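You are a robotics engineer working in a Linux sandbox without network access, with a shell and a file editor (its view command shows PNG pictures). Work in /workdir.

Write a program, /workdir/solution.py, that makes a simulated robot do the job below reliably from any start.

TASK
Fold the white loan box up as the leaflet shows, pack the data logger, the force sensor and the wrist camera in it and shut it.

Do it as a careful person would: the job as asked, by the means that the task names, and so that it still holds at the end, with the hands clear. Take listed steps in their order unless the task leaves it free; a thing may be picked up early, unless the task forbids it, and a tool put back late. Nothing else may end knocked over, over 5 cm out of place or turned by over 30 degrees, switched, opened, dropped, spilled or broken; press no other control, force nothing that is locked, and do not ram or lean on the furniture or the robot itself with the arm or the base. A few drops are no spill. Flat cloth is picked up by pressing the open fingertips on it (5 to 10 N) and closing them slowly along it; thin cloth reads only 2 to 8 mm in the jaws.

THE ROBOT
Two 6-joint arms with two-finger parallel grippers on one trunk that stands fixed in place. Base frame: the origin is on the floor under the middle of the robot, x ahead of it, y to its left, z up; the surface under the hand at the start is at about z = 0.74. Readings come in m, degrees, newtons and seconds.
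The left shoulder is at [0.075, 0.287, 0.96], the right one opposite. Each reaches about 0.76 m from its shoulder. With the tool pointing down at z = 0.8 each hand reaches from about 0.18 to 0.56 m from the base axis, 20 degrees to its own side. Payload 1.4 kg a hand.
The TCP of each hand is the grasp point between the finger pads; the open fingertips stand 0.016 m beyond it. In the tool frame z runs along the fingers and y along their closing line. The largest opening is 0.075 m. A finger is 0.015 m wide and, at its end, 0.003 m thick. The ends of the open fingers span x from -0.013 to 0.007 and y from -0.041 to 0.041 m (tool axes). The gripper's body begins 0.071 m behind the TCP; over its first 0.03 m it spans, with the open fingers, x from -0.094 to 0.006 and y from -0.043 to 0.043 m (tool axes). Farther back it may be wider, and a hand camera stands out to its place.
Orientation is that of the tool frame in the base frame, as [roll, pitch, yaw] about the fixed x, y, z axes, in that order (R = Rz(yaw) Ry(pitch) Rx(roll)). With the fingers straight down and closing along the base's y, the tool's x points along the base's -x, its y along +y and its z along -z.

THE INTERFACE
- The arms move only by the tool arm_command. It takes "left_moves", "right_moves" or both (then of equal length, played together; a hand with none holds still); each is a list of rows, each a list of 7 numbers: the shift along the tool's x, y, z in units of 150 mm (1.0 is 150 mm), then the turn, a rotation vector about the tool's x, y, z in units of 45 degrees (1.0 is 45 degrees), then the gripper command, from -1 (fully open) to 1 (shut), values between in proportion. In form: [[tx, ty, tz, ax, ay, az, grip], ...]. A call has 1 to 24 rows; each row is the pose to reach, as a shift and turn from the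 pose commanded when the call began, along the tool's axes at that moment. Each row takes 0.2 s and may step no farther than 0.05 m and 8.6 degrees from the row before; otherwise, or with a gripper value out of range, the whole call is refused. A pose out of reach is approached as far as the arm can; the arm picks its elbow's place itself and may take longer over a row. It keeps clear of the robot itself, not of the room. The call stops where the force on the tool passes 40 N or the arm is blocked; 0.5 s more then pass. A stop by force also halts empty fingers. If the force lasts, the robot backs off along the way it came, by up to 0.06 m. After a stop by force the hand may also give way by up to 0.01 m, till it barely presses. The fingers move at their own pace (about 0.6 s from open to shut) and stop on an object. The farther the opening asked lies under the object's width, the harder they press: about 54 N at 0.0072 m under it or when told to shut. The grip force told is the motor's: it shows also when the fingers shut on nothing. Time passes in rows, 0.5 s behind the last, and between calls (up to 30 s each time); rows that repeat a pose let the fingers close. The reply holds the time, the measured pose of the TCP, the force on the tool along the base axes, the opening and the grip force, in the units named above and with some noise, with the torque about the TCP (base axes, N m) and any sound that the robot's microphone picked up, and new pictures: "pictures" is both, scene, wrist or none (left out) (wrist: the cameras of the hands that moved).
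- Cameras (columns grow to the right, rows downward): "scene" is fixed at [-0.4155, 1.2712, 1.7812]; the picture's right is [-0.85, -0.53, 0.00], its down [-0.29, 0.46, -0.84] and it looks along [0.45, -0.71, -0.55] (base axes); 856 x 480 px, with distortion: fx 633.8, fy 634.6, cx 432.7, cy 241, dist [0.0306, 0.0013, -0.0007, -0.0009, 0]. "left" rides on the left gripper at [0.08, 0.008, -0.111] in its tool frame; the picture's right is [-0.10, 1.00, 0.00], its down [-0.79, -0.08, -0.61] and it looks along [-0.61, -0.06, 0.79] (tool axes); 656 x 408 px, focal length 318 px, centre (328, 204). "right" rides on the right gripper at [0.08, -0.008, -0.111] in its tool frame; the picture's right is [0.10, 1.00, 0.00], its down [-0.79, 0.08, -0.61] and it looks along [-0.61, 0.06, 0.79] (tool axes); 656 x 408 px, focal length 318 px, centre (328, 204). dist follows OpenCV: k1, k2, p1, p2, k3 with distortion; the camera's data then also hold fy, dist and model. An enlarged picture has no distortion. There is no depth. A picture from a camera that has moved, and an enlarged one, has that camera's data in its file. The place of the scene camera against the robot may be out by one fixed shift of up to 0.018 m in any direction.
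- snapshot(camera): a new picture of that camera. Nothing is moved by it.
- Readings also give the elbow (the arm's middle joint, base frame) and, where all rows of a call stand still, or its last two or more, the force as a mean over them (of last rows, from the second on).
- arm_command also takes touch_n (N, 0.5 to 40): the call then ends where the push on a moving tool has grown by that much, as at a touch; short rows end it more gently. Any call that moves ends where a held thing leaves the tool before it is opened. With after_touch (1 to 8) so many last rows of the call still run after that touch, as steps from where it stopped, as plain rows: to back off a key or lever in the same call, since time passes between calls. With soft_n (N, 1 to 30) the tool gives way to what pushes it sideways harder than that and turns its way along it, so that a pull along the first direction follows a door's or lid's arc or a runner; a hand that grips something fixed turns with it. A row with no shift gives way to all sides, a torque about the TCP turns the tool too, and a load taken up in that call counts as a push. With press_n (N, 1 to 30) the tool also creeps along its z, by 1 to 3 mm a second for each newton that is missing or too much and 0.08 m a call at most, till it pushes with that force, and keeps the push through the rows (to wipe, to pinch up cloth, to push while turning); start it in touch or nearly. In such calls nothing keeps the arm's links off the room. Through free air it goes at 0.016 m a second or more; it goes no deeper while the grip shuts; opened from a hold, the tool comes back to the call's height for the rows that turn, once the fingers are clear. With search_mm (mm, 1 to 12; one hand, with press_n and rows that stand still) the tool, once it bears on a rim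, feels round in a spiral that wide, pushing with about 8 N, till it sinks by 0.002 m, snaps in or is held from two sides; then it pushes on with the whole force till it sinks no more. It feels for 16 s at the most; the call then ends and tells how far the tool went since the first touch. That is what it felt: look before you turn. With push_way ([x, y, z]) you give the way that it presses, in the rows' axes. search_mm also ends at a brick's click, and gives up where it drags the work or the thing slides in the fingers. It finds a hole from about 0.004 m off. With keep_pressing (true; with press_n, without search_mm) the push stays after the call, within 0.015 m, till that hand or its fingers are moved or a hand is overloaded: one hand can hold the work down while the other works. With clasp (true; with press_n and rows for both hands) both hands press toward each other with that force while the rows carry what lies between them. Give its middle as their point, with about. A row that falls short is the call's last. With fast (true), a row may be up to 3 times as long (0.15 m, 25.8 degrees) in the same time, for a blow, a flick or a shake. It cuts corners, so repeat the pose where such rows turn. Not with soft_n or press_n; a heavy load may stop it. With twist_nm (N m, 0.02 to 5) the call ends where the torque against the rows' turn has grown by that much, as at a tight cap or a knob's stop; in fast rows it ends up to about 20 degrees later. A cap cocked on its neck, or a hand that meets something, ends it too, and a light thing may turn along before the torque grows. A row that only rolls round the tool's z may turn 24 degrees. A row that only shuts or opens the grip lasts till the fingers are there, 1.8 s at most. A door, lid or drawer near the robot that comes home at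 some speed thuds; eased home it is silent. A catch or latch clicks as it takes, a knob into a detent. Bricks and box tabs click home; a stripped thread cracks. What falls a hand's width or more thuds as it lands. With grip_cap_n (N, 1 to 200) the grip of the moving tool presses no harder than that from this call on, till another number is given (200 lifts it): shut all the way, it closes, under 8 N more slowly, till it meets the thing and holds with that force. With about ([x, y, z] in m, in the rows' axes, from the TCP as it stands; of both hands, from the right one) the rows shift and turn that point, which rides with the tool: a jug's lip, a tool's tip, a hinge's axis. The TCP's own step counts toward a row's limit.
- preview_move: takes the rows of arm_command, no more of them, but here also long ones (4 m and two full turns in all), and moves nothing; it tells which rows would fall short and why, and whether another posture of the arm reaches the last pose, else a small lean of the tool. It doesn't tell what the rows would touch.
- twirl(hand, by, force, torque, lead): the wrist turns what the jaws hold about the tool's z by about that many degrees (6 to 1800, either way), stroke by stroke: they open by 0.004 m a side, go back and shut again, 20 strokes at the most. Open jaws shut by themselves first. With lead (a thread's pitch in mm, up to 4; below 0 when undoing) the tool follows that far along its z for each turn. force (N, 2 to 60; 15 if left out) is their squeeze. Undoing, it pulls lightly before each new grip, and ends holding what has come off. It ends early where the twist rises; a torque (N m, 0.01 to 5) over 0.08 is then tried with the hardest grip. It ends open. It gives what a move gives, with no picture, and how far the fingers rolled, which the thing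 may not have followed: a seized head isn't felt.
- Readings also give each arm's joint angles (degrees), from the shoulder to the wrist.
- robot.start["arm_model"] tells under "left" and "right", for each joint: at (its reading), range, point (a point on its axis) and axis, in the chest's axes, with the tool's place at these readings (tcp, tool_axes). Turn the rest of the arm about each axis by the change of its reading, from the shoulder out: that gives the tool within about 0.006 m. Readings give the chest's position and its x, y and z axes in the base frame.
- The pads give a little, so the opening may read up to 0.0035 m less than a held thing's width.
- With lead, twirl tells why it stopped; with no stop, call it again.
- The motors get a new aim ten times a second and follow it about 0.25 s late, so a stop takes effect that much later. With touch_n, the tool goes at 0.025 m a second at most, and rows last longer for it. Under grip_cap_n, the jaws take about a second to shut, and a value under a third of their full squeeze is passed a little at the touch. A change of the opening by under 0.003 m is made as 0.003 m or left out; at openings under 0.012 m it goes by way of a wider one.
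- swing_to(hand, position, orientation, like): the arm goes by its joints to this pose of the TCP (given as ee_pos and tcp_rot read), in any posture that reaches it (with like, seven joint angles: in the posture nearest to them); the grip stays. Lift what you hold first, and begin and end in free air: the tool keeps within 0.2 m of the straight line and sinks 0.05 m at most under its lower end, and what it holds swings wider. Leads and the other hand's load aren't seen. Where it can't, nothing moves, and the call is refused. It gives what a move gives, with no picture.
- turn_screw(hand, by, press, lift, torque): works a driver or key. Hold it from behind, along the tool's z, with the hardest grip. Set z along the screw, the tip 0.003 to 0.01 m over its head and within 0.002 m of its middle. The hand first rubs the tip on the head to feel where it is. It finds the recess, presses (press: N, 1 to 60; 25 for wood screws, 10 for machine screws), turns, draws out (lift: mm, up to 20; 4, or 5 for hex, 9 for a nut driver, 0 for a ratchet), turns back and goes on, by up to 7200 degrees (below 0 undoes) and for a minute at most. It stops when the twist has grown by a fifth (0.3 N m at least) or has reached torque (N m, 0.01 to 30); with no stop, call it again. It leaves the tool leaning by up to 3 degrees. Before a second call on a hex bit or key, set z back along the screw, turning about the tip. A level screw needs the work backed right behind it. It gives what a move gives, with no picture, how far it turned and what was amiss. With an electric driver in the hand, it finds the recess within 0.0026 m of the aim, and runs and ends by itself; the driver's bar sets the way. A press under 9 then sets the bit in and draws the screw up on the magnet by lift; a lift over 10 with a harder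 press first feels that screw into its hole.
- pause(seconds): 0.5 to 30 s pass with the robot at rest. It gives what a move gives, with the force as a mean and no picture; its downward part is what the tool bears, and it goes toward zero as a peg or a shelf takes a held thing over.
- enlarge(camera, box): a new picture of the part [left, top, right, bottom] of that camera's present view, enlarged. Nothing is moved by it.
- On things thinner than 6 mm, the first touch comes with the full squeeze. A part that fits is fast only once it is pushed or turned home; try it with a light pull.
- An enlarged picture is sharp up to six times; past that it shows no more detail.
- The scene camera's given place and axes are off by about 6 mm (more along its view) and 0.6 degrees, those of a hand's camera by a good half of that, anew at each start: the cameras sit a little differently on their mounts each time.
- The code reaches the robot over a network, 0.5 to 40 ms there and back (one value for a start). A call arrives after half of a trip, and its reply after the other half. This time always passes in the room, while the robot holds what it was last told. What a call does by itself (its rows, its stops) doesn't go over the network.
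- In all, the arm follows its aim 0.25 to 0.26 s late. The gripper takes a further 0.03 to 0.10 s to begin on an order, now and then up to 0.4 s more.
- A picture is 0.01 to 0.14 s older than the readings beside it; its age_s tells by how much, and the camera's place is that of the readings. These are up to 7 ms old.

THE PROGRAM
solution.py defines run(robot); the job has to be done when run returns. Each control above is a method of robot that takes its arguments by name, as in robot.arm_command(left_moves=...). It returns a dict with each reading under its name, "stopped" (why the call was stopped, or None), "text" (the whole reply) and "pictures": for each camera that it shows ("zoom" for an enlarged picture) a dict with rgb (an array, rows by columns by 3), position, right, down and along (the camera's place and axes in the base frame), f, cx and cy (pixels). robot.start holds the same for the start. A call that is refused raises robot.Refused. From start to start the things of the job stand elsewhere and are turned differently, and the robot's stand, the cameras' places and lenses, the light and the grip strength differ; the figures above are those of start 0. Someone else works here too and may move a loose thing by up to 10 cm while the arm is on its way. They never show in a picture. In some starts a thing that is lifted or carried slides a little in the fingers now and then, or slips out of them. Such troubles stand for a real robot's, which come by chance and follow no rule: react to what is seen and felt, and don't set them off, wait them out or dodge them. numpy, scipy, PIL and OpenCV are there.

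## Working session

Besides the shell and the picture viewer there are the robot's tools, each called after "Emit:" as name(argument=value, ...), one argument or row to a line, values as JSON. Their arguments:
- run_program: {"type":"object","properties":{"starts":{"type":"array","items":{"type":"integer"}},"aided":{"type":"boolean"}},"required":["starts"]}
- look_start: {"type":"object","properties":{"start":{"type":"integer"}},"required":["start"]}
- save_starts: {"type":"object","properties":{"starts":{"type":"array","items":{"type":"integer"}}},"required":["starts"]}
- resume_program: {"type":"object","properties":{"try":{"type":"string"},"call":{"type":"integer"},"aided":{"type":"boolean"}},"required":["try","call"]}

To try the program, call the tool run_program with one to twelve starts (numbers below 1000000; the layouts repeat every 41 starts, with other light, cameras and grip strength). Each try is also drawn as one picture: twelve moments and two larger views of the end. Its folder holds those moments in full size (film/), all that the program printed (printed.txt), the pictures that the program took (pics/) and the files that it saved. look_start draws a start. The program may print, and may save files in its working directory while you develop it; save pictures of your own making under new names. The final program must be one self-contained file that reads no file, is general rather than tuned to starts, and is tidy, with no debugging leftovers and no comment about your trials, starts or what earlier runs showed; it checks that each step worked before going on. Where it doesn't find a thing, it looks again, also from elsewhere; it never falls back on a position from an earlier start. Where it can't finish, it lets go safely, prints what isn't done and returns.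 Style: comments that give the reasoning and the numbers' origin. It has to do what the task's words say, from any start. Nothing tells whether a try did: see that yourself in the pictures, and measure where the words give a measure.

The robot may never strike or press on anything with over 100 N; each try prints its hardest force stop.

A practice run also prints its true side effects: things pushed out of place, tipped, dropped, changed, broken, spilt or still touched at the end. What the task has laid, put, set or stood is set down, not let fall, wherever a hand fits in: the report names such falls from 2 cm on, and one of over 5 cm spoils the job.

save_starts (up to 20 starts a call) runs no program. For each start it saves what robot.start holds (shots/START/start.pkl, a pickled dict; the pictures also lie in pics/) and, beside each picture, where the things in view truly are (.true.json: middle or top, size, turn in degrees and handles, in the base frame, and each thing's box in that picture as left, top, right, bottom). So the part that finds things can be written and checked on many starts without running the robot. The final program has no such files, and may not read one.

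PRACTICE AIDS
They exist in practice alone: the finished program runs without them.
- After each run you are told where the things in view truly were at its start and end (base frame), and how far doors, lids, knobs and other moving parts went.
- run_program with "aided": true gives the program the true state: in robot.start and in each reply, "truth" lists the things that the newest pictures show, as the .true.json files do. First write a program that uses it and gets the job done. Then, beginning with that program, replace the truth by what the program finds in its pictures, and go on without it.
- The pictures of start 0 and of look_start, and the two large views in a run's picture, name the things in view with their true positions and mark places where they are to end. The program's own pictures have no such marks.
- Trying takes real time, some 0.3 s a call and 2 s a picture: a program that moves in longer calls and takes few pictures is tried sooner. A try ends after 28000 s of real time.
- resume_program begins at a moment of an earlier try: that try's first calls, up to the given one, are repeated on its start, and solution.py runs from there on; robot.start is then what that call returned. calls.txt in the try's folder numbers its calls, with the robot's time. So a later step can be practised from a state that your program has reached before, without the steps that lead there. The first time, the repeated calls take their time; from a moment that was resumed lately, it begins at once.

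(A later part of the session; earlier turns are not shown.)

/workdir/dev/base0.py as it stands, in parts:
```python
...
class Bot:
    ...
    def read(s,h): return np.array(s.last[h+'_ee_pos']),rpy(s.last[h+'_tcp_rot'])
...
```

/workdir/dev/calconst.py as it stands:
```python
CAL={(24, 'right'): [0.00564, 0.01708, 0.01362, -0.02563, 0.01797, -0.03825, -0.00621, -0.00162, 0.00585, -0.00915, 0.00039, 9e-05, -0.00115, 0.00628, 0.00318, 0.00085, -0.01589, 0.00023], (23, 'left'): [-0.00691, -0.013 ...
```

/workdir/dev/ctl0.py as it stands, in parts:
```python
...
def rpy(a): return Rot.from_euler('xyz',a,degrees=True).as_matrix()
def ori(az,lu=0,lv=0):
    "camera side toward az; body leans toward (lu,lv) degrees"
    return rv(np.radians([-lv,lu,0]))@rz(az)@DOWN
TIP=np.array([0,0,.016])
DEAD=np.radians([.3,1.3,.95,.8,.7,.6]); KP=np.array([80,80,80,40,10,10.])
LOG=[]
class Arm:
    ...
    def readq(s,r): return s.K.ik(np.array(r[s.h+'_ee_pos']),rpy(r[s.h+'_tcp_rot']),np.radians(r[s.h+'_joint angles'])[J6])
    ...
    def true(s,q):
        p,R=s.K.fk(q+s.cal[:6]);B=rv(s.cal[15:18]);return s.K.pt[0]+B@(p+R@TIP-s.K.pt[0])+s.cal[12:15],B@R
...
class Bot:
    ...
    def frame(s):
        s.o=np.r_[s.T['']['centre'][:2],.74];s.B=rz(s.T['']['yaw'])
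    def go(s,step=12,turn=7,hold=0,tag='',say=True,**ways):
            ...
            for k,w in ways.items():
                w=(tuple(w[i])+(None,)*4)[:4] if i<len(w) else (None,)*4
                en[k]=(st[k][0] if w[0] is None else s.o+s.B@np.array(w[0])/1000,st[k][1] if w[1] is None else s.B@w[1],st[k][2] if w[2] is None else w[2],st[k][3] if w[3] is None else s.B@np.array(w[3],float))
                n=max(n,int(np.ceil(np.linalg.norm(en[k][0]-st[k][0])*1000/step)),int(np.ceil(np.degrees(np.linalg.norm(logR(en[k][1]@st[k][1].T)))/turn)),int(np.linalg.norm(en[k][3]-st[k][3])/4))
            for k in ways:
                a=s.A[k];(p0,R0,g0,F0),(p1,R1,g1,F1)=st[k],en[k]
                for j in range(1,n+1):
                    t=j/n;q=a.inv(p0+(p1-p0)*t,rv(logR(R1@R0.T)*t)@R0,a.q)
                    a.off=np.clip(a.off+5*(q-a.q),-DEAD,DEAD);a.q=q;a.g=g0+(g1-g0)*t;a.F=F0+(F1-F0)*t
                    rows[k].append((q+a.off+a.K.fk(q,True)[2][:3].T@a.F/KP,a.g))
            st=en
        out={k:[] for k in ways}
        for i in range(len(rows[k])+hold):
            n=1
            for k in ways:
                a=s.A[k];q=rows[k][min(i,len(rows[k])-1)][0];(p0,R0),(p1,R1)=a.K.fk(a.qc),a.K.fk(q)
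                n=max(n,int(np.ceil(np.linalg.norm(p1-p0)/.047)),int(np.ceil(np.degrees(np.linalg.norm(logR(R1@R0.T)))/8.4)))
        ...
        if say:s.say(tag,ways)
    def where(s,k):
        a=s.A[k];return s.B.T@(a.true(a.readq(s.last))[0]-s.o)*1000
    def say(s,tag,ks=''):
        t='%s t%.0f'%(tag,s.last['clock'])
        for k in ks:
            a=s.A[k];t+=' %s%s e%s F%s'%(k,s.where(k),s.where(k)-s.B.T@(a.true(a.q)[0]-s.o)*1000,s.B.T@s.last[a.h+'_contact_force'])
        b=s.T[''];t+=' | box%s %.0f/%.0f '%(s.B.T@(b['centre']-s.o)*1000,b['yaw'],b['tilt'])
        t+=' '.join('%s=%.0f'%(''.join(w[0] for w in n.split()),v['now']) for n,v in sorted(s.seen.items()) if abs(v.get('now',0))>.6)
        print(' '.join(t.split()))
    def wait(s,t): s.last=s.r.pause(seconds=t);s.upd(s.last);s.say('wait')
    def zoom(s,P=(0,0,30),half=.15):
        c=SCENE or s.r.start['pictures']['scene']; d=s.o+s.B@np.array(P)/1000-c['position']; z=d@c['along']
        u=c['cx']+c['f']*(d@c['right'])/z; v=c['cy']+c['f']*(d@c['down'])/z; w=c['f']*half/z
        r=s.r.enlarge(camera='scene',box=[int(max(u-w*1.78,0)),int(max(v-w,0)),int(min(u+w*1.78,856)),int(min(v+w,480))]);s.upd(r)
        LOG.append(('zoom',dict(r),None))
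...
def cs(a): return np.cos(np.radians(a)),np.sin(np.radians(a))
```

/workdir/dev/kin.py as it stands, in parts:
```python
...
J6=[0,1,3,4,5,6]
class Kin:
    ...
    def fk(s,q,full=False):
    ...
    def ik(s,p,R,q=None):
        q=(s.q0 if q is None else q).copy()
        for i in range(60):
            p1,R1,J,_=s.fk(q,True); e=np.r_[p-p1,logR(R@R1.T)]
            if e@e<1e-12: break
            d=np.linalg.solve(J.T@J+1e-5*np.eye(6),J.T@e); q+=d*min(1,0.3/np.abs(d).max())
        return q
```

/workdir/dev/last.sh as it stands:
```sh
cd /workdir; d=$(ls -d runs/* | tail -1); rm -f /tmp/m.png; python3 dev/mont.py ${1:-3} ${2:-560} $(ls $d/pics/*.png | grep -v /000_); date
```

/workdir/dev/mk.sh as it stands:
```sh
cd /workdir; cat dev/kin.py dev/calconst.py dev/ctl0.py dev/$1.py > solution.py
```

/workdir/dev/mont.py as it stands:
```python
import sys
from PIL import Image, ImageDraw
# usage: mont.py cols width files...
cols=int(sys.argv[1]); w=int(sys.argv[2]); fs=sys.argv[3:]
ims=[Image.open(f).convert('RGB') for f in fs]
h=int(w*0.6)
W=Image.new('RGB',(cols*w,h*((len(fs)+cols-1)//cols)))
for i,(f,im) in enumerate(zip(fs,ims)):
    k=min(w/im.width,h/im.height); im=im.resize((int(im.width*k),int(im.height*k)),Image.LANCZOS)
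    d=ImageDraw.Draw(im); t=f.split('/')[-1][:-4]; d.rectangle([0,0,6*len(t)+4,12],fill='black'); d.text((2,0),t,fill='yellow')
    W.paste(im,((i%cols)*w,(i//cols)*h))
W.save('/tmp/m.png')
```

```bash
cd /workdir; cat > /tmp/a.py <<'E'
import sys,pickle;sys.path.insert(0,'/workdir/dev')
from kin import *
np.set_printoptions(precision=2,suppress=True,linewidth=200)
for d in('011_start23','012_start23'):
  L=pickle.load(open(f'/workdir/runs/{d}/log.pkl','rb'))
  for h in('left','right'):
    K=Kin(L[0][1]['arm_model'][h])
    for t,r,c in (L[1:5] if h=='left' else L[1:8] if d[2]=='1' else L[-9:-1]):
        if c is None:continue
        q=np.radians(r[h+'_joint angles'])[J6];qd,qc=c[h[0]];J=K.fk(q,True)[2];W=np.r_[r[h+'_contact_force'],r[h+'_ft_torque']]
        print(h[0],t,'dq',np.degrees(q-qc),'err',np.degrees(q-qd),'tau',J.T@W,W[:3])
E
python3 /tmp/a.py
```

```text
l over dq [ 0.3  -1.13  1.52  0.58  1.56  1.35] err [-0.    0.17  0.57 -0.22  0.86  0.75] tau [ 0.31 -0.14  0.39  0.43 -0.2   0.12] [-1.7 -0.4  1.2]
l near dq [ 0.   -1.16 -0.15  0.24  0.67 -0.13] err [ 0.2   0.14  0.8  -0.56  0.05 -0.16] tau [ 0.52 -0.5  -0.19  0.09 -0.33  0.1 ] [-0.4 -1.4  1.7]
l press dq [-0.26 -4.22 -1.66  0.98 -4.36  1.03] err [-0.01 -0.06  0.72  0.02 -0.06 -0.28] tau [-0.79 -5.64 -3.04  0.07 -0.91  0.24] [ 1.3  2.  16.9]
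l edge dq [-0.26 -4.22 -1.66  0.88 -4.46  1.13] err [-0.01 -0.06  0.72 -0.08 -0.16 -0.18] tau [-0.82 -5.7  -3.17 -0.02 -0.89  0.22] [ 1.6  2.  16.8]
r over dq [-0.48 -1.08  0.97  1.14  0.42  1.3 ] err [-0.18  0.22  0.02  0.34 -0.28  0.7 ] tau [0.06 0.4  0.84 0.56 0.01 0.07] [-1.1 -1.8 -0.4]
r near dq [-0.32 -1.08 -0.59  0.82  0.19 -0.14] err [-0.02  0.22  0.36  0.02 -0.32 -0.04] tau [ 0.07 -0.23  0.    0.12  0.02 -0.01] [-0.3 -0.3  0.9]
r press dq [-0.34 -2.06 -1.22  1.46  0.26 -0.19] err [-0.04 -0.17  0.07  0.8  -0.32  0.05] tau [-0.33 -2.84 -1.25  0.07  0.17 -0.07] [ 0.2 -1.6  7.9]
r edge dq [ 0.77 -1.38  0.91  1.48 -1.45  1.09] err [-0.29 -0.02 -0.33  1.78  0.2  -0.24] tau [ 0.57 -0.25  1.03  0.92 -0.26  0.17] [-3.1 -3.   2.7]
r up5 dq [ 0.41  2.    0.83  0.8  -1.04  0.76] err [-0.52  0.48 -0.58  1.04  0.69 -0.46] tau [ 0.48  1.09  0.72  0.19 -0.26  0.11] [-1.2  0.3 -2.5]
r up10 dq [ 0.42  1.45  1.12  0.05 -0.78  0.57] err [-0.64 -0.07 -0.29  0.29  0.91 -0.79] tau [ 0.06  0.91  0.65  0.2  -0.1   0.06] [-0.3 -0.2 -2. ]
l  dq [ 0.31 -1.17  1.68  0.41  1.71  1.56] err [ 0.01  0.13  0.73 -0.39  1.01  0.96] tau [ 0.28 -0.17  0.36  0.41 -0.2   0.13] [-1.6 -0.4  1.3]
l  dq [ 0.02 -1.05 -0.01  0.34  0.82  0.25] err [ 0.21  0.25  0.94 -0.46  0.2   0.24] tau [ 0.45 -0.42 -0.15  0.08 -0.29  0.1 ] [-0.3 -1.3  1.5]
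l press dq [-0.34 -4.68 -2.24  1.18 -6.52  1.88] err [-0.1   0.1   0.41  0.13 -0.    0.03] tau [-0.72 -5.77 -2.47  0.5  -1.31  0.38] [-0.6  2.4 18.7]
l  dq [-0.34 -4.58 -2.24  1.18 -6.62  1.98] err [-0.1   0.2   0.41  0.13 -0.1   0.13] tau [-0.68 -6.25 -3.06  0.28 -1.41  0.4 ] [ 0.6  1.9 19.5]
r  dq [ 0.19 -1.37 -0.18  0.82  0.96  0.6 ] err [-0.02 -0.07  0.77  0.02  0.27  0.09] tau [-0.31 -0.66 -0.18  0.16 -0.08  0.08] [-0.2 -0.9  2. ]
r  dq [-1.18 -1.17  1.12  0.93  2.98 -1.11] err [ 0.51 -0.07 -0.21 -0.32 -0.32  0.56] tau [-0.96 -0.26  0.75  0.75  0.26 -0.12] [-1.7 -4.1  2.2]
r  dq [-1.08 -1.17  1.12  0.93  2.98 -0.91] err [ 0.61 -0.07 -0.21 -0.32 -0.32  0.76] tau [-1.13 -0.63  0.02  0.31  0.36 -0.08] [ 0.1 -3.1  2.2]
r  dq [-1.07  0.24  1.08 -0.65  2.98 -0.89] err [ 0.61  0.09 -0.25 -0.33 -0.32  0.76] tau [-1.11  0.37  0.46  0.21  0.46 -0.17] [ 0.2 -3.  -0.5]
r  dq [-1.06  1.55  0.84 -0.59  2.98 -0.88] err [ 0.61  0.14 -0.48 -0.25 -0.32  0.76] tau [-1.2   0.89  0.41 -0.01  0.67 -0.19] [ 1.4 -2.4 -2.2]
r  dq [-1.04  1.79  0.94 -0.87  2.99 -0.86] err [ 0.62  0.31 -0.38 -0.52 -0.32  0.77] tau [-1.42  0.76  0.47  0.04  0.72 -0.24] [ 1.1 -3.2 -1.8]
r  dq [-0.12  1.58  0.98 -0.81  1.09 -0.34] err [ 1.52  0.1  -0.34 -0.46 -2.22  1.27] tau [-0.18  0.7   0.34 -0.    0.28 -0.07] [ 0.3 -0.3 -1.7]
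```

```bash
cd /workdir
python3 - <<'E'
s=open('/workdir/dev/ctl0.py').read()
s=s.replace("KP=np.array([80,80,80,40,10,10.])","KP=np.array([80,80,80,10,10,10.])")
s=s.replace("a.off=np.clip(a.off+5*(q-a.q),-DEAD,DEAD)","a.off=np.clip(a.off+8*(q-a.q),-a.dead,a.dead)")
s=s.replace("s.g=-1;","s.g=-1;s.dead=DEAD.copy();")
s=s.replace("    def where(s,k):","""    def home(s):
        for k,a in s.A.items():
            p=a.cmd[0]+[0,0,.01];e=[180,0,180]
            s.last=s.r.swing_to(hand=a.h,position=[float(x) for x in p],orientation=e)
            a.cmd=(p,rpy(e));a.q=a.qc=a.K.ik(*a.cmd)
    def settle(s,ks,n=2,tol=.8):
        for i in range(n):
            if all(np.linalg.norm(s.A[k].true(s.A[k].q)[0]-s.A[k].true(s.A[k].readq(s.last))[0])<tol/1000 for k in ks):break
            for k in ks:
                a=s.A[k];q=a.readq(s.last);e=a.q-q;pull=a.qc-q
                for j in range(6):
                    if abs(e[j])<.001:continue
                    if e[j]*pull[j]>0 and abs(pull[j])>a.dead[j]: a.dead[j]=min(abs(pull[j]),2*DEAD[j])
                    a.off[j]=a.dead[j]*np.sign(e[j])
            s.go(**{k:[()] for k in ks},hold=1,say=False)
    def where(s,k):""")
open('/workdir/dev/ctl0.py','w').write(s)
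E
cat > dev/e5.py <<'E'
def main(robot):
    b=Bot(robot,23);b.home()
    RL=ori(150,0,35)
    b.go(l=[((0,55,80),RL,1)],r=[((-135,-130,100),ori(-90),1)],step=30,say=False)
    b.go(l=[((0,55,10),)],say=False)
    b.go(l=[((0,55,2),),(None,None,None,(0,0,-15))],step=4,tag='press',hold=2)
    def attempt(name,E,n,R,g,f,part,ax=0):
        E=np.array(E,float);n=np.array(n,float);up=np.array([0,0,1.])
        o=np.zeros(3) if g==1 else R[:,1]*np.sign(R[:,1]@n)*37.5*(1-g)/2
        def st():
            w=b.where('r')-o-E
            return w,' [%.1f %.1f F%.0f,%.0f a%.1f]'%(w@n,w[2],n@b.B.T@b.last['right_contact_force'],b.last['right_contact_force'][2],sum(b.T[p]['now'] for p in part))
        b.go(r=[(E-7*n+o+25*up,R,g,(0,0,0)),(E-7*n+o+6*up,)],step=20,say=False,hold=1);t=name+st()[1];b.settle('r');t+=st()[1]
        b.go(r=[(E-7*n+o-1.5*up,)],step=3,say=False);t+=st()[1];z0=st()[0][2]
        b.go(r=[(E+6*n+o+(z0-.5)*up,)],step=3,say=False);t+=st()[1];d0=st()[0]@n
        b.go(r=[(E+d0*n+o+(z0-.5)*up,None,None,f*n)],step=2,say=False);t+=st()[1]+'\n   '
        for z in(2,4,7,11):
            b.go(r=[(E+d0*n+o+up*(z0+z),)],step=1,say=False);t+=st()[1]
            if st()[0]@n>12:break
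        print(t);b.zoom(E,.07)
        b.go(r=[(E-15*n+o+10*up,None,None,(0,0,0)),(E-15*n+o+40*up,)],say=False);b.say('  after')
    F=['inner wall','wall top','front wall']
    attempt('front closed vertical 6N',(0,-182.6,0),(0,1,0),ori(180,0,-3),1,6,F)
    attempt('side closed 6N',(-135.7,-40,0),(1,0,0),ori(-90,-3,0),1,6,['left side'])
    attempt('side open 5N',(-135.7,-50,0),(1,0,0),ori(-90,-8,0),-1,5,['left side'])
    attempt('ear open 5N lean 30',(-108,-136.8,0),(0,1,0),ori(180,0,-30),-1,5,['left front ear','left side'])
    attempt('front open 5N lean 30',(0,-182.6,0),(0,1,0),ori(180,0,-30),-1,5,F)
    print(np.degrees(b.A['r'].dead))
E
sh dev/mk.sh e5
```

```text
(no output)
```

Emit:
run_program(
  starts=[23],
  aided=true,
)

```text
start 23: the program ran to its end; ended at 89 s after 65 calls; force stops 0; side effects: loan box is still touched; picture: runs/013_start23/film.png
truly, at the start (base frame, m): white loan box middle [0.402, 0.118, 0.741], turned 7.0 degrees; data logger middle [0.292, -0.13, 0.75], turned -66.0 degrees; white loan box inside top [0.402, 0.12, 0.743], turned 7.0 degrees; force sensor middle [0.478, -0.267, 0.75], turned 37.0 degrees; wrist camera middle [0.465, -0.187, 0.75], turned -157.0 degrees; white loan box inner wall middle [0.421, -0.042, 0.741], turned to 0.0 degrees (shut 90.0, open 0.0); white loan box left side middle [0.292, 0.105, 0.741], turned to 0.0 degrees (shut 90.0, open 0.0); white loan box wall top middle [0.418, -0.015, 0.741], turned to -0.0 degrees (shut 90.0, open 0.0); white loan box left front ear middle [0.304, -0.001, 0.741], turned to -0.0 degrees (shut 90.0, open 0.0); white loan box left back ear middle [0.28, 0.21, 0.741], turned to 0.0 degrees (shut 90.0, open 0.0); white loan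 box front wall middle [0.415, 0.013, 0.741], turned to -0.0 degrees (shut 90.0, open 0.0); white loan box back wall middle [0.39, 0.224, 0.741], turned to -0.0 degrees (shut 90.0, open 0.0); white loan box left lid wing middle [0.278, 0.315, 0.741], turned to 0.0 degrees (shut 90.0, open 0.0); white loan box right front ear middle [0.525, 0.024, 0.741], turned to -0.0 degrees (shut 90.0, open 0.0); white loan box lid middle [0.378, 0.324, 0.741], turned to 0.0 degrees (shut 90.0, open 0.0); white loan box right side middle [0.513, 0.131, 0.741], turned to 0.0 degrees (shut 90.0, open 0.0)
truly, at the end (base frame, m): white loan box middle [0.403, 0.117, 0.741], turned 7.0 degrees; data logger middle [0.292, -0.13, 0.75], turned -66.0 degrees; white loan box inside top [0.402, 0.118, 0.743], turned 7.0 degrees; force sensor middle [0.478, -0.267, 0.75], turned 37.0 degrees; wrist camera middle [0.465, -0.187, 0.75], turned -157.0 degrees; white loan box back wall middle [0.39, 0.222, 0.741], turned to 0.0 degrees (shut 90.0, open 0.0); white loan box inner wall middle [0.422, -0.044, 0.743], turned to 1.2 degrees (shut 90.0, open 0.0); white loan box wall top middle [0.419, -0.017, 0.742], turned to 1.1 degrees (shut 90.0, open 0.0); white loan box front wall middle [0.416, 0.011, 0.742], turned to 0.1 degrees (shut 90.0, open 0.0); white loan box left back ear middle [0.28, 0.208, 0.742], turned to 0.0 degrees (shut 90.0, open 0.0); white loan box right back ear middle [0.5, 0.235, 0.742], turned to 0.0 degrees (shut 90.0, open 0.0); white loan box left side middle [0.292, 0.103, 0.742], turned to 0.0 degrees (shut 90.0, open 0.0); white loan box right side middle [0.513, 0.13, 0.742], turned to 0.0 degrees (shut 90.0, open 0.0); white loan box lid middle [0.378,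 0.322, 0.742], turned to -0.0 degrees (shut 90.0, open 0.0); white loan box left front ear middle [0.305, -0.004, 0.742], turned to -0.0 degrees (shut 90.0, open 0.0); white loan box right front ear middle [0.526, 0.023, 0.742], turned to 0.0 degrees (shut 90.0, open 0.0)
truly, parts that move: white loan box inner wall turns from 90 (shut) to 0 (open) degrees: 0 at the start, 0 to 1.7 on the way, 1.2 at the end; white loan box left side turns from 90 (shut) to 0 (open) degrees: 0 at the start, 0 to 5.8 on the way, 0 at the end; white loan box wall top turns from 90 (shut) to 0 (open) degrees: -0 at the start, -0 to 2.2 on the way, 1.1 at the end; white loan box left front ear turns from 90 (shut) to 0 (open) degrees: -0 at the start, -0 to -0 on the way, -0 at the end; white loan box left back ear turns from 90 (shut) to 0 (open) degrees: 0 at the start, 0 to 0 on the way, 0 at the end; white loan box front wall turns from 90 (shut) to 0 (open) degrees: -0 at the start, -0 to 4.8 on the way, 0.1 at the end; white loan box back wall turns from 90 (shut) to 0 (open) degrees: -0 at the start, -0 to -0 on the way, 0 at the end; white loan box left lid wing turns from 90 (shut) to 0 (open) degrees: 0 at the start, 0 to 0 on the way, 0 at the end
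press t9 l[-4.6 56.3 1.1] e[-4.6 1.3 -0.9] F[ 0.7 2.9 19.4] | box[0. 0. 1.] 7/0
front closed vertical 6N [-8.9 3.6 F-0,0 a0.0] [-8.3 3.0 F1,-1 a0.0] [-8.1 -1.4 F0,5 a0.0] [0.1 -1.1 F-3,2 a0.0] [1.4 0.9 F-4,0 a0.0]
    [1.4 1.2 F-4,-2 a0.0] [1.4 1.6 F-5,-2 a0.3] [1.9 6.1 F-4,-2 a3.8] [2.1 8.7 F-5,-2 a5.6]
after t25 | box[0. 0. 1.] 7/0 fw=1 iw=1 wt=1
side closed 6N [-11.3 0.9 F0,1 a0.0] [-8.6 5.2 F1,-1 a0.0] [-10.1 -1.3 F-1,6 a0.0] [-6.1 -0.7 F-3,2 a0.0] [1.8 1.2 F-1,1 a0.0]
    [1.8 1.4 F-3,-2 a0.1] [2.2 1.5 F-3,-1 a0.4] [2.7 3.7 F-4,-3 a2.3] [3.1 5.8 F-2,-3 a4.7]
after t42 | box[ 1. -0.1 1. ] 7/0 fw=1 ls=1 wt=1
side open 5N [-10.8 0.2 F-0,2 a0.8] [-9.3 6.4 F2,0 a0.8] [-10.6 -0.9 F-1,6 a0.8] [-7.3 -2.1 F-3,4 a0.8] [3.8 2.7 F-0,1 a0.8]
    [3.8 3.0 F-2,-2 a0.9] [4.0 5.1 F-2,-3 a3.1] [4.3 7.7 F-3,-3 a5.8] [5.7 10.2 F-0,-2 a0.5]
after t57 | box[ 0.9 -1.1 1. ] 7/0 fw=1 iw=1 wt=1
ear open 5N lean 30 [-11.3 -0.5 F-1,2 a0.4] [-10.9 -0.1 F0,4 a0.4] [-10.0 -0.8 F-2,7 a0.4] [-7.7 -1.8 F-6,9 a0.4] [6.2 8.7 F0,-1 a0.0]
    [7.3 12.0 F0,-2 a0.0] [7.8 14.6 F1,-1 a0.0] [9.9 19.4 F-0,-1 a0.0] [10.3 23.9 F0,-1 a0.0]
after t74 | box[ 0.9 -1.1 1. ] 7/0 fw=1 iw=1 wt=1
front open 5N lean 30 [-9.0 0.2 F-0,3 a3.4] [-7.5 2.1 F-0,-0 a3.4] [-5.4 -0.6 F-1,7 a3.4] [-3.7 -0.9 F-4,6 a3.4] [2.3 2.6 F-1,-0 a3.2]
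    [2.5 3.4 F-2,-1 a3.2] [2.6 4.8 F-1,-2 a4.1] [2.7 9.4 F-2,-2 a6.7] [2.9 11.9 F-2,-2 a8.7]
after t88 | box[ 0.9 -1.1 1. ] 7/0 iw=1 wt=1
[0.3 1.8 0.9 1.6 1.  0.7]
```

```bash
cd /workdir; python3 - <<'E'
s=open('/workdir/dev/ctl0.py').read()
s=s.replace("    def where(s,k):","""    def here(s,k): a=s.A[k];a.q=a.readq(s.last);a.off*=0
    def where(s,k):""")
open('/workdir/dev/ctl0.py','w').write(s)
E
cat > dev/e6.py <<'E'
def main(robot):
    b=Bot(robot,23);b.home()
    RL=ori(150,0,35);RR=ori(-90,-8,-10)
    b.go(l=[((10,55,80),RL,1)],r=[((-135,-40,100),RR,1)],step=30,say=False)
    b.go(l=[((10,55,10),)],r=[((-140,-40,8),)],say=False);b.settle('r')
    b.go(l=[((10,55,2),),(None,None,None,(0,0,-15))],r=[((-139,-40,-2),)],step=4,tag='press')
    b.here('r');b.go(r=[(None,None,None,(2,0,-1)),(None,None,None,(4,0,-1)),(None,None,None,(6,0,-1))],tag='edge');b.here('r')
    w=b.where('r')
    for a in(10,20,30,40,50):
        c,s=cs(a)
        b.go(r=[(w+[49*(1-c),0,49*s],None,None,(6*c+1*s,0,-4*s+1*c))],step=3,tag='up%d'%a)
    b.zoom((-90,-30,30),.09)
    b.go(r=[((-140,-40,30),None,None,(0,0,0))],step=6,say=False);b.say('back');b.zoom((-90,-30,30),.09)
    if b.T['left side']['now']<10: raise Halt
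    for u in(-105,-92,-85,-78):
        b.go(r=[((-138,-40,8),),((-125,-40,15),),((u,-40,30),)],step=6,tag='push%d'%u)
        b.go(r=[((-135,-40,15),)],step=10,say=False);b.say('back')
    b.zoom()
    b.wait(5);b.wait(20)
    for u,z in((-65,30),(-55,20),(-50,10)):
        b.go(r=[((-85,-40,35),),((u,-40,z),)],step=8,tag='push%d'%u)
        b.go(r=[((-85,-40,40),),((-135,-40,25),)],step=10,say=False);b.say('back')
        b.wait(5)
    b.wait(25)
    b.zoom()
E
sh dev/mk.sh e6
```

```text
(no output)
```

Emit:
run_program(
  starts=[23],
  aided=true,
)

```text
start 23: the program ran to its end; ended at 19 s after 16 calls; force stops 0; side effects: loan box is still touched; picture: runs/014_start23/film.png
truly, at the start (base frame, m): white loan box middle [0.402, 0.118, 0.741], turned 7.0 degrees; data logger middle [0.292, -0.13, 0.75], turned -66.0 degrees; white loan box inside top [0.402, 0.12, 0.743], turned 7.0 degrees; force sensor middle [0.478, -0.267, 0.75], turned 37.0 degrees; wrist camera middle [0.465, -0.187, 0.75], turned -157.0 degrees; white loan box inner wall middle [0.421, -0.042, 0.741], turned to 0.0 degrees (shut 90.0, open 0.0); white loan box left side middle [0.292, 0.105, 0.741], turned to 0.0 degrees (shut 90.0, open 0.0); white loan box wall top middle [0.418, -0.015, 0.741], turned to -0.0 degrees (shut 90.0, open 0.0); white loan box left front ear middle [0.304, -0.001, 0.741], turned to -0.0 degrees (shut 90.0, open 0.0); white loan box left back ear middle [0.28, 0.21, 0.741], turned to 0.0 degrees (shut 90.0, open 0.0); white loan box front wall middle [0.415, 0.013, 0.741], turned to -0.0 degrees (shut 90.0, open 0.0); white loan box back wall middle [0.39, 0.224, 0.741], turned to -0.0 degrees (shut 90.0, open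 0.0); white loan box left lid wing middle [0.278, 0.315, 0.741], turned to 0.0 degrees (shut 90.0, open 0.0); white loan box right front ear middle [0.525, 0.024, 0.741], turned to -0.0 degrees (shut 90.0, open 0.0); white loan box lid middle [0.378, 0.324, 0.741], turned to 0.0 degrees (shut 90.0, open 0.0); white loan box right side middle [0.513, 0.131, 0.741], turned to 0.0 degrees (shut 90.0, open 0.0)
truly, at the end (base frame, m): white loan box middle [0.404, 0.117, 0.741], turned 8.0 degrees; data logger middle [0.292, -0.13, 0.75], turned -66.0 degrees; white loan box inside top [0.404, 0.119, 0.743], turned 8.0 degrees; force sensor middle [0.478, -0.267, 0.75], turned 37.0 degrees; wrist camera middle [0.465, -0.187, 0.75], turned -157.0 degrees; white loan box back wall middle [0.39, 0.223, 0.742], turned to 0.0 degrees (shut 90.0, open 0.0); white loan box left side middle [0.294, 0.103, 0.742], turned to 1.3 degrees (shut 90.0, open 0.0); white loan box left front ear middle [0.308, -0.004, 0.742], turned to 0.0 degrees (shut 90.0, open 0.0); white loan box right back ear middle [0.5, 0.237, 0.742], turned to 0.0 degrees (shut 90.0, open 0.0); white loan box right side middle [0.514, 0.132, 0.742], turned to 0.0 degrees (shut 90.0, open 0.0); white loan box left back ear middle [0.28, 0.207, 0.742], turned to 0.0 degrees (shut 90.0, open 0.0); white loan box lid middle [0.377, 0.323, 0.742], turned to -0.0 degrees (shut 90.0, open 0.0); white loan box front wall middle [0.418, 0.012, 0.742], turned to 0.0 degrees (shut 90.0, open 0.0); white loan box wall top middle [0.422, -0.016, 0.742], turned to -0.0 degrees (shut 90.0, open 0.0); white loan box right lid wing middle [0.476, 0.339, 0.742], turned to -0.0 degrees (shut 90.0, open 0.0); white loan box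 left lid wing middle [0.276, 0.312, 0.742], turned to 0.0 degrees (shut 90.0, open 0.0)
truly, parts that move: white loan box inner wall turns from 90 (shut) to 0 (open) degrees: 0 at the start, 0 to 0 on the way, -0 at the end; white loan box left side turns from 90 (shut) to 0 (open) degrees: 0 at the start, 0 to 1.3 on the way, 1.3 at the end; white loan box wall top turns from 90 (shut) to 0 (open) degrees: -0 at the start, -0 to -0 on the way, -0 at the end; white loan box left front ear turns from 90 (shut) to 0 (open) degrees: -0 at the start, -0 to -0 on the way, 0 at the end; white loan box left back ear turns from 90 (shut) to 0 (open) degrees: 0 at the start, 0 to 0 on the way, 0 at the end; white loan box front wall turns from 90 (shut) to 0 (open) degrees: -0 at the start, -0 to -0 on the way, 0 at the end; white loan box back wall turns from 90 (shut) to 0 (open) degrees: -0 at the start, -0 to -0 on the way, 0 at the end; white loan box left lid wing turns from 90 (shut) to 0 (open) degrees: 0 at the start, 0 to 0 on the way, 0 at the end
press t11 l[ 5.9 55.7 1.1] e[-4.1 0.7 -0.9] F[-1. 2.7 19.8] r[-139.2 -40.8 -0. ] e[-0.2 -0.8 2. ] F[0. 0.4 6. ] | box[0. 0. 1.] 7/0
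edge t12 r[-133.3 -42.3 1.7] e[ 5.9 -1.5 1.8] F[-4.4 -0.2 1.1] | box[0. 0. 1.] 7/0
up10 t13 r[-109.1 -41.9 17.2] e[23.5 0.4 7. ] F[ 0.3 -0.5 -0.8] | box[ 1.9 -1.2 1. ] 8/0 ls=1
up20 t14 r[-97.6 -37.8 27.8] e[32.8 4.5 9.3] F[-0.9 1. -1.2] | box[ 1.9 -1.2 1. ] 8/0 ls=1
up30 t16 r[-95.3 -38.8 33.9] e[31.5 3.5 7.6] F[-0.1 -0.1 -0.9] | box[ 1.9 -1.2 1. ] 8/0 ls=1
up40 t17 r[-96.3 -44.1 35.7] e[25.6 -1.8 2.4] F[-0.8 1.1 -1.3] | box[ 1.9 -1.2 1. ] 8/0 ls=1
up50 t18 r[-93.9 -44.5 40.3] e[22. -2.2 1.1] F[-0.7 0.4 -0.9] | box[ 1.9 -1.2 1. ] 8/0 ls=1
back t19 | box[ 1.9 -1.2 1. ] 8/0 ls=1
halted
```

```bash
cd /workdir; python3 - <<'E'
s=open('/workdir/dev/e6.py').read()
s=s.replace("(10,55,","(40,25,").replace(",-40,",",-15,").replace("RR=ori(-90,-8,-10)","RR=ori(-90,-6,-28)")
s=s.replace("b.go(r=[(None,None,None,(2,0,-1)),(None,None,None,(4,0,-1)),(None,None,None,(6,0,-1))],tag='edge')","b.go(r=[(None,None,None,(2,0,-2)),(None,None,None,(5,0,-2.5))],tag='edge');b.go(r=[(None,None,None,(5,0,-9)),(None,None,None,(8,0,-9))],tag='edge')")
s=s.replace("(6*c+1*s,0,-4*s+1*c))],step=3","(7*c+1*s,0,-5*s+1*c))],step=5")
open('/workdir/dev/e6.py','w').write(s)
E
sh dev/mk.sh e6
```

```text
(no output)
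```

Emit:
run_program(
  starts=[23],
  aided=true,
)

```text
start 23: the program ran to its end; ended at 19 s after 17 calls; force stops 0; side effects: loan box is still touched; picture: runs/015_start23/film.png
truly, at the start (base frame, m): white loan box middle [0.402, 0.118, 0.741], turned 7.0 degrees; data logger middle [0.292, -0.13, 0.75], turned -66.0 degrees; white loan box inside top [0.402, 0.12, 0.743], turned 7.0 degrees; force sensor middle [0.478, -0.267, 0.75], turned 37.0 degrees; wrist camera middle [0.465, -0.187, 0.75], turned -157.0 degrees; white loan box inner wall middle [0.421, -0.042, 0.741], turned to 0.0 degrees (shut 90.0, open 0.0); white loan box left side middle [0.292, 0.105, 0.741], turned to 0.0 degrees (shut 90.0, open 0.0); white loan box wall top middle [0.418, -0.015, 0.741], turned to -0.0 degrees (shut 90.0, open 0.0); white loan box left front ear middle [0.304, -0.001, 0.741], turned to -0.0 degrees (shut 90.0, open 0.0); white loan box left back ear middle [0.28, 0.21, 0.741], turned to 0.0 degrees (shut 90.0, open 0.0); white loan box front wall middle [0.415, 0.013, 0.741], turned to -0.0 degrees (shut 90.0, open 0.0); white loan box back wall middle [0.39, 0.224, 0.741], turned to -0.0 degrees (shut 90.0, open 0.0); white loan box left lid wing middle [0.278, 0.315, 0.741], turned to 0.0 degrees (shut 90.0, open 0.0); white loan box right front ear middle [0.525, 0.024, 0.741], turned to -0.0 degrees (shut 90.0, open 0.0); white loan box lid middle [0.378, 0.324, 0.741], turned to 0.0 degrees (shut 90.0, open 0.0); white loan box right side middle [0.513, 0.131, 0.741], turned to 0.0 degrees (shut 90.0, open 0.0)
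truly, at the end (base frame, m): white loan box middle [0.405, 0.117, 0.741], turned 8.0 degrees; data logger middle [0.292, -0.13, 0.75], turned -66.0 degrees; white loan box inside top [0.405, 0.118, 0.743], turned 8.0 degrees; force sensor middle [0.478, -0.267, 0.75], turned 37.0 degrees; wrist camera middle [0.465, -0.187, 0.75], turned -157.0 degrees; white loan box left side middle [0.295, 0.101, 0.742], turned to 0.6 degrees (shut 90.0, open 0.0); white loan box back wall middle [0.39, 0.222, 0.742], turned to 0.0 degrees (shut 90.0, open 0.0); white loan box right side middle [0.515, 0.132, 0.742], turned to 0.0 degrees (shut 90.0, open 0.0); white loan box left front ear middle [0.311, -0.006, 0.742], turned to 0.0 degrees (shut 90.0, open 0.0); white loan box right back ear middle [0.5, 0.237, 0.742], turned to 0.0 degrees (shut 90.0, open 0.0); white loan box left back ear middle [0.28, 0.205, 0.742], turned to 0.0 degrees (shut 90.0, open 0.0); white loan box front wall middle [0.421, 0.011, 0.742], turned to 0.0 degrees (shut 90.0, open 0.0); white loan box right front ear middle [0.531, 0.026, 0.742], turned to 0.0 degrees (shut 90.0, open 0.0); white loan box wall top middle [0.425, -0.016, 0.742], turned to -0.0 degrees (shut 90.0, open 0.0); white loan box lid middle [0.376, 0.322, 0.742], turned to -0.0 degrees (shut 90.0, open 0.0); white loan box right lid wing middle [0.475, 0.339, 0.742], turned to 0.0 degrees (shut 90.0, open 0.0)
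truly, parts that move: white loan box inner wall turns from 90 (shut) to 0 (open) degrees: 0 at the start, 0 to 0 on the way, -0 at the end; white loan box left side turns from 90 (shut) to 0 (open) degrees: 0 at the start, 0 to 3.3 on the way, 0.6 at the end; white loan box wall top turns from 90 (shut) to 0 (open) degrees: -0 at the start, -0 to -0 on the way, -0 at the end; white loan box left front ear turns from 90 (shut) to 0 (open) degrees: -0 at the start, -0 to -0 on the way, 0 at the end; white loan box left back ear turns from 90 (shut) to 0 (open) degrees: 0 at the start, 0 to 0 on the way, 0 at the end; white loan box front wall turns from 90 (shut) to 0 (open) degrees: -0 at the start, -0 to -0 on the way, 0 at the end; white loan box back wall turns from 90 (shut) to 0 (open) degrees: -0 at the start, -0 to -0 on the way, 0 at the end; white loan box left lid wing turns from 90 (shut) to 0 (open) degrees: 0 at the start, 0 to 0 on the way, 0 at the end
press t11 l[33.2 26.5 0.8] e[-6.8 1.5 -1.2] F[-0.7 1.4 18.9] r[-140. -17.6 1.5] e[-1. -2.6 3.5] F[-2.1 -2.5 6.9] | box[0. 0. 1.] 7/0
edge t12 r[-137.5 -19.8 2.2] e[ 2.4 -2.2 0.6] F[-4.8 -0.5 4.9] | box[0. 0. 1.] 7/0
edge t13 r[-134.6 -21.9 1.1] e[ 5.3 -4.3 -0.4] F[-6.5 0.1 6.1] | box[0. 0. 1.] 7/0
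up10 t14 r[-128.7 -25.3 6.9] e[ 5.2 -3.4 -2.7] F[-5.7 0.6 -2.8] | box[ 2.9 -1.4 1. ] 8/0 ls=3
up20 t15 r[-95.1 -21.3 31.4] e[36.5 0.6 13.5] F[ 0.7 -0.9 -0.1] | box[ 2.9 -1.4 1. ] 8/0
up30 t16 r[-92.4 -21.3 33.9] e[35.7 0.6 8.3] F[-0.2 0.4 -1.4] | box[ 2.9 -1.4 1. ] 8/0
up40 t17 r[-92.1 -25.4 35.9] e[31. -3.5 3.3] F[-0.5 1. -1.1] | box[ 2.9 -1.4 1. ] 8/0
up50 t18 r[-90.9 -29.2 38.5] e[26.2 -7.3 -0.1] F[-0.7 0.7 -1.6] | box[ 2.9 -1.4 1. ] 8/0
back t19 | box[ 2.9 -1.4 1. ] 8/0
halted
```

```bash
cd /workdir; cat > dev/e7.py <<'E'
def main(robot):
    b=Bot(robot,23);b.home()
    RL=ori(150,0,40)
    b.go(l=[((20,50,80),RL,1)],r=[((-135,-70,100),ori(-90),1)],step=30,say=False)
    b.go(l=[((20,50,10),)],say=False)
    b.go(l=[((20,50,2),),(None,None,None,(0,0,-24))],step=4,tag='press')
    for g,RR,o,box in((1,ori(-90,-3,-3),0,[258,125,368,193]),(-1,ori(-90,-8,-3),37.5,[175,125,285,193])):
        O=np.array([o,0,o*.14]);z=lambda:robot.enlarge(camera='right',box=box if g==1 else [340,125,450,193])
        b.go(r=[(O+(-138,-70,30),RR,g),(O+(-138,-70,8),)],say=False);b.settle('r')
        b.go(r=[(O+(-137,-70,-2),)],step=4,tag='press');z()
        b.here('r');b.go(r=[(None,None,None,(2,0,-2)),(None,None,None,(7,0,-2.5))],tag='edge');b.here('r');z()
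        w=b.where('r')
        for a in(3,6,10,15):
            c,s=cs(a)
            b.go(r=[(w+[49*(1-c),0,49*s],None,None,(6,0,1))],step=2,tag='up%d'%a);z()
        b.go(r=[(O+(-145,-70,30),None,None,(0,0,0))],step=6,say=False);b.say('back');b.frame()
E
sh dev/mk.sh e7
```

```text
(no output)
```

Emit:
run_program(
  starts=[23],
  aided=true,
)

```text
start 23: the program ran to its end; ended at 32 s after 37 calls; force stops 0; side effects: loan box is still touched; picture: runs/016_start23/film.png
truly, at the start (base frame, m): white loan box middle [0.402, 0.118, 0.741], turned 7.0 degrees; data logger middle [0.292, -0.13, 0.75], turned -66.0 degrees; white loan box inside top [0.402, 0.12, 0.743], turned 7.0 degrees; force sensor middle [0.478, -0.267, 0.75], turned 37.0 degrees; wrist camera middle [0.465, -0.187, 0.75], turned -157.0 degrees; white loan box inner wall middle [0.421, -0.042, 0.741], turned to 0.0 degrees (shut 90.0, open 0.0); white loan box left side middle [0.292, 0.105, 0.741], turned to 0.0 degrees (shut 90.0, open 0.0); white loan box wall top middle [0.418, -0.015, 0.741], turned to -0.0 degrees (shut 90.0, open 0.0); white loan box left front ear middle [0.304, -0.001, 0.741], turned to -0.0 degrees (shut 90.0, open 0.0); white loan box left back ear middle [0.28, 0.21, 0.741], turned to 0.0 degrees (shut 90.0, open 0.0); white loan box front wall middle [0.415, 0.013, 0.741], turned to -0.0 degrees (shut 90.0, open 0.0); white loan box back wall middle [0.39, 0.224, 0.741], turned to -0.0 degrees (shut 90.0, open 0.0); white loan box left lid wing middle [0.278, 0.315, 0.741], turned to 0.0 degrees (shut 90.0, open 0.0); white loan box right front ear middle [0.525, 0.024, 0.741], turned to -0.0 degrees (shut 90.0, open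 0.0); white loan box lid middle [0.378, 0.324, 0.741], turned to 0.0 degrees (shut 90.0, open 0.0); white loan box right side middle [0.513, 0.131, 0.741], turned to 0.0 degrees (shut 90.0, open 0.0)
truly, at the end (base frame, m): white loan box middle [0.403, 0.117, 0.741], turned 7.0 degrees; data logger middle [0.292, -0.13, 0.75], turned -66.0 degrees; white loan box inside top [0.403, 0.118, 0.743], turned 7.0 degrees; force sensor middle [0.478, -0.267, 0.75], turned 37.0 degrees; wrist camera middle [0.465, -0.187, 0.75], turned -157.0 degrees; white loan box back wall middle [0.39, 0.222, 0.742], turned to 0.0 degrees (shut 90.0, open 0.0); white loan box left front ear middle [0.306, -0.004, 0.742], turned to 0.0 degrees (shut 90.0, open 0.0); white loan box left side middle [0.293, 0.103, 0.742], turned to 0.4 degrees (shut 90.0, open 0.0); white loan box right back ear middle [0.5, 0.235, 0.742], turned to 0.0 degrees (shut 90.0, open 0.0); white loan box right side middle [0.513, 0.13, 0.742], turned to 0.0 degrees (shut 90.0, open 0.0); white loan box front wall middle [0.416, 0.011, 0.742], turned to 0.0 degrees (shut 90.0, open 0.0); white loan box wall top middle [0.419, -0.016, 0.742], turned to -0.0 degrees (shut 90.0, open 0.0); white loan box left back ear middle [0.28, 0.208, 0.742], turned to 0.0 degrees (shut 90.0, open 0.0); white loan box inner wall middle [0.423, -0.044, 0.742], turned to -0.0 degrees (shut 90.0, open 0.0); white loan box lid middle [0.377, 0.322, 0.742], turned to -0.0 degrees (shut 90.0, open 0.0); white loan box right lid wing middle [0.477, 0.338, 0.742], turned to 0.0 degrees (shut 90.0, open 0.0)
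truly, parts that move: white loan box inner wall turns from 90 (shut) to 0 (open) degrees: 0 at the start, 0 to 0 on the way, -0 at the end; white loan box left side turns from 90 (shut) to 0 (open) degrees: 0 at the start, 0 to 1.7 on the way, 0.4 at the end; white loan box wall top turns from 90 (shut) to 0 (open) degrees: -0 at the start, -0 to -0 on the way, -0 at the end; white loan box left front ear turns from 90 (shut) to 0 (open) degrees: -0 at the start, -0 to -0 on the way, 0 at the end; white loan box left back ear turns from 90 (shut) to 0 (open) degrees: 0 at the start, 0 to 0 on the way, 0 at the end; white loan box front wall turns from 90 (shut) to 0 (open) degrees: -0 at the start, -0 to -0 on the way, 0 at the end; white loan box back wall turns from 90 (shut) to 0 (open) degrees: -0 at the start, -0 to -0 on the way, 0 at the end; white loan box left lid wing turns from 90 (shut) to 0 (open) degrees: 0 at the start, 0 to 0 on the way, 0 at the end
press t9 l[15.6 50.3 -0.1] e[-4.4 0.3 -2.1] F[ 1.3 2.3 27.6] | box[-0.1 -1. 1. ] 7/0
press t14 r[-138. -72. -1.] e[-1. -2. 1.] F[-0.4 -0.1 6.9] | box[-0.1 -1. 1. ] 7/0
edge t15 r[-134. -74.3 0.3] e[ 4.1 -2.3 1.3] F[-6.6 -1. 2.6] | box[-0.1 -1. 1. ] 7/0
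up3 t16 r[-132.7 -74.4 3.2] e[ 1.2 -0.1 0.3] F[-4.9 0. -2. ] | box[-0.1 -1. 1. ] 7/0 ls=2
up6 t17 r[-101. -67.4 19.1] e[32.7 6.9 13.7] F[ 0.5 -0.3 -0.9] | box[ 0.9 -1.1 1. ] 7/0 ls=1
up10 t18 r[-96.8 -66.2 20.7] e[36.4 8.1 11.9] F[ 0.1 1.2 -1. ] | box[ 0.9 -1.1 1. ] 7/0 ls=1
up15 t19 r[-95.2 -64.2 25.9] e[37.1 10.1 12.9] F[ 0.8 1.2 -0.1] | box[ 0.9 -1.1 1. ] 7/0 ls=1
back t21 | box[ 0.9 -1.1 1. ] 7/0 ls=1
press t26 r[-101.2 -72.2 4.2] e[-1.7 -2.2 1. ] F[-1.1 1. 8.2] | box[0. 0. 1.] 7/0 ls=1
edge t27 r[-94.9 -73.7 6. ] e[ 6.2 -1.5 1.7] F[-4.1 -0.6 1. ] | box[0. 0. 1.] 7/0 ls=1
up3 t28 r[-90.2 -73.5 11.9] e[4.7 0.2 3.4] F[-2.1 -0. -1.1] | box[0. 0. 1.] 7/0
up6 t29 r[-61.4 -66.4 26.2] e[33.2 7.3 15.1] F[ 0.7 0.7 -1.1] | box[0. 0. 1.] 7/0
up10 t30 r[-59.3 -65. 29.3] e[34.9 8.7 14.8] F[-1.2 0.1 -1.9] | box[0. 0. 1.] 7/0
up15 t31 r[-56.8 -63.1 34.5] e[36.5 10.6 15.8] F[ 0. 1. -1.4] | box[0. 0. 1.] 7/0
back t32 | box[0. 0. 1.] 7/0
```

```bash
sh /workdir/dev/last.sh 3 500
```

```text
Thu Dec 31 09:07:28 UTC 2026
```

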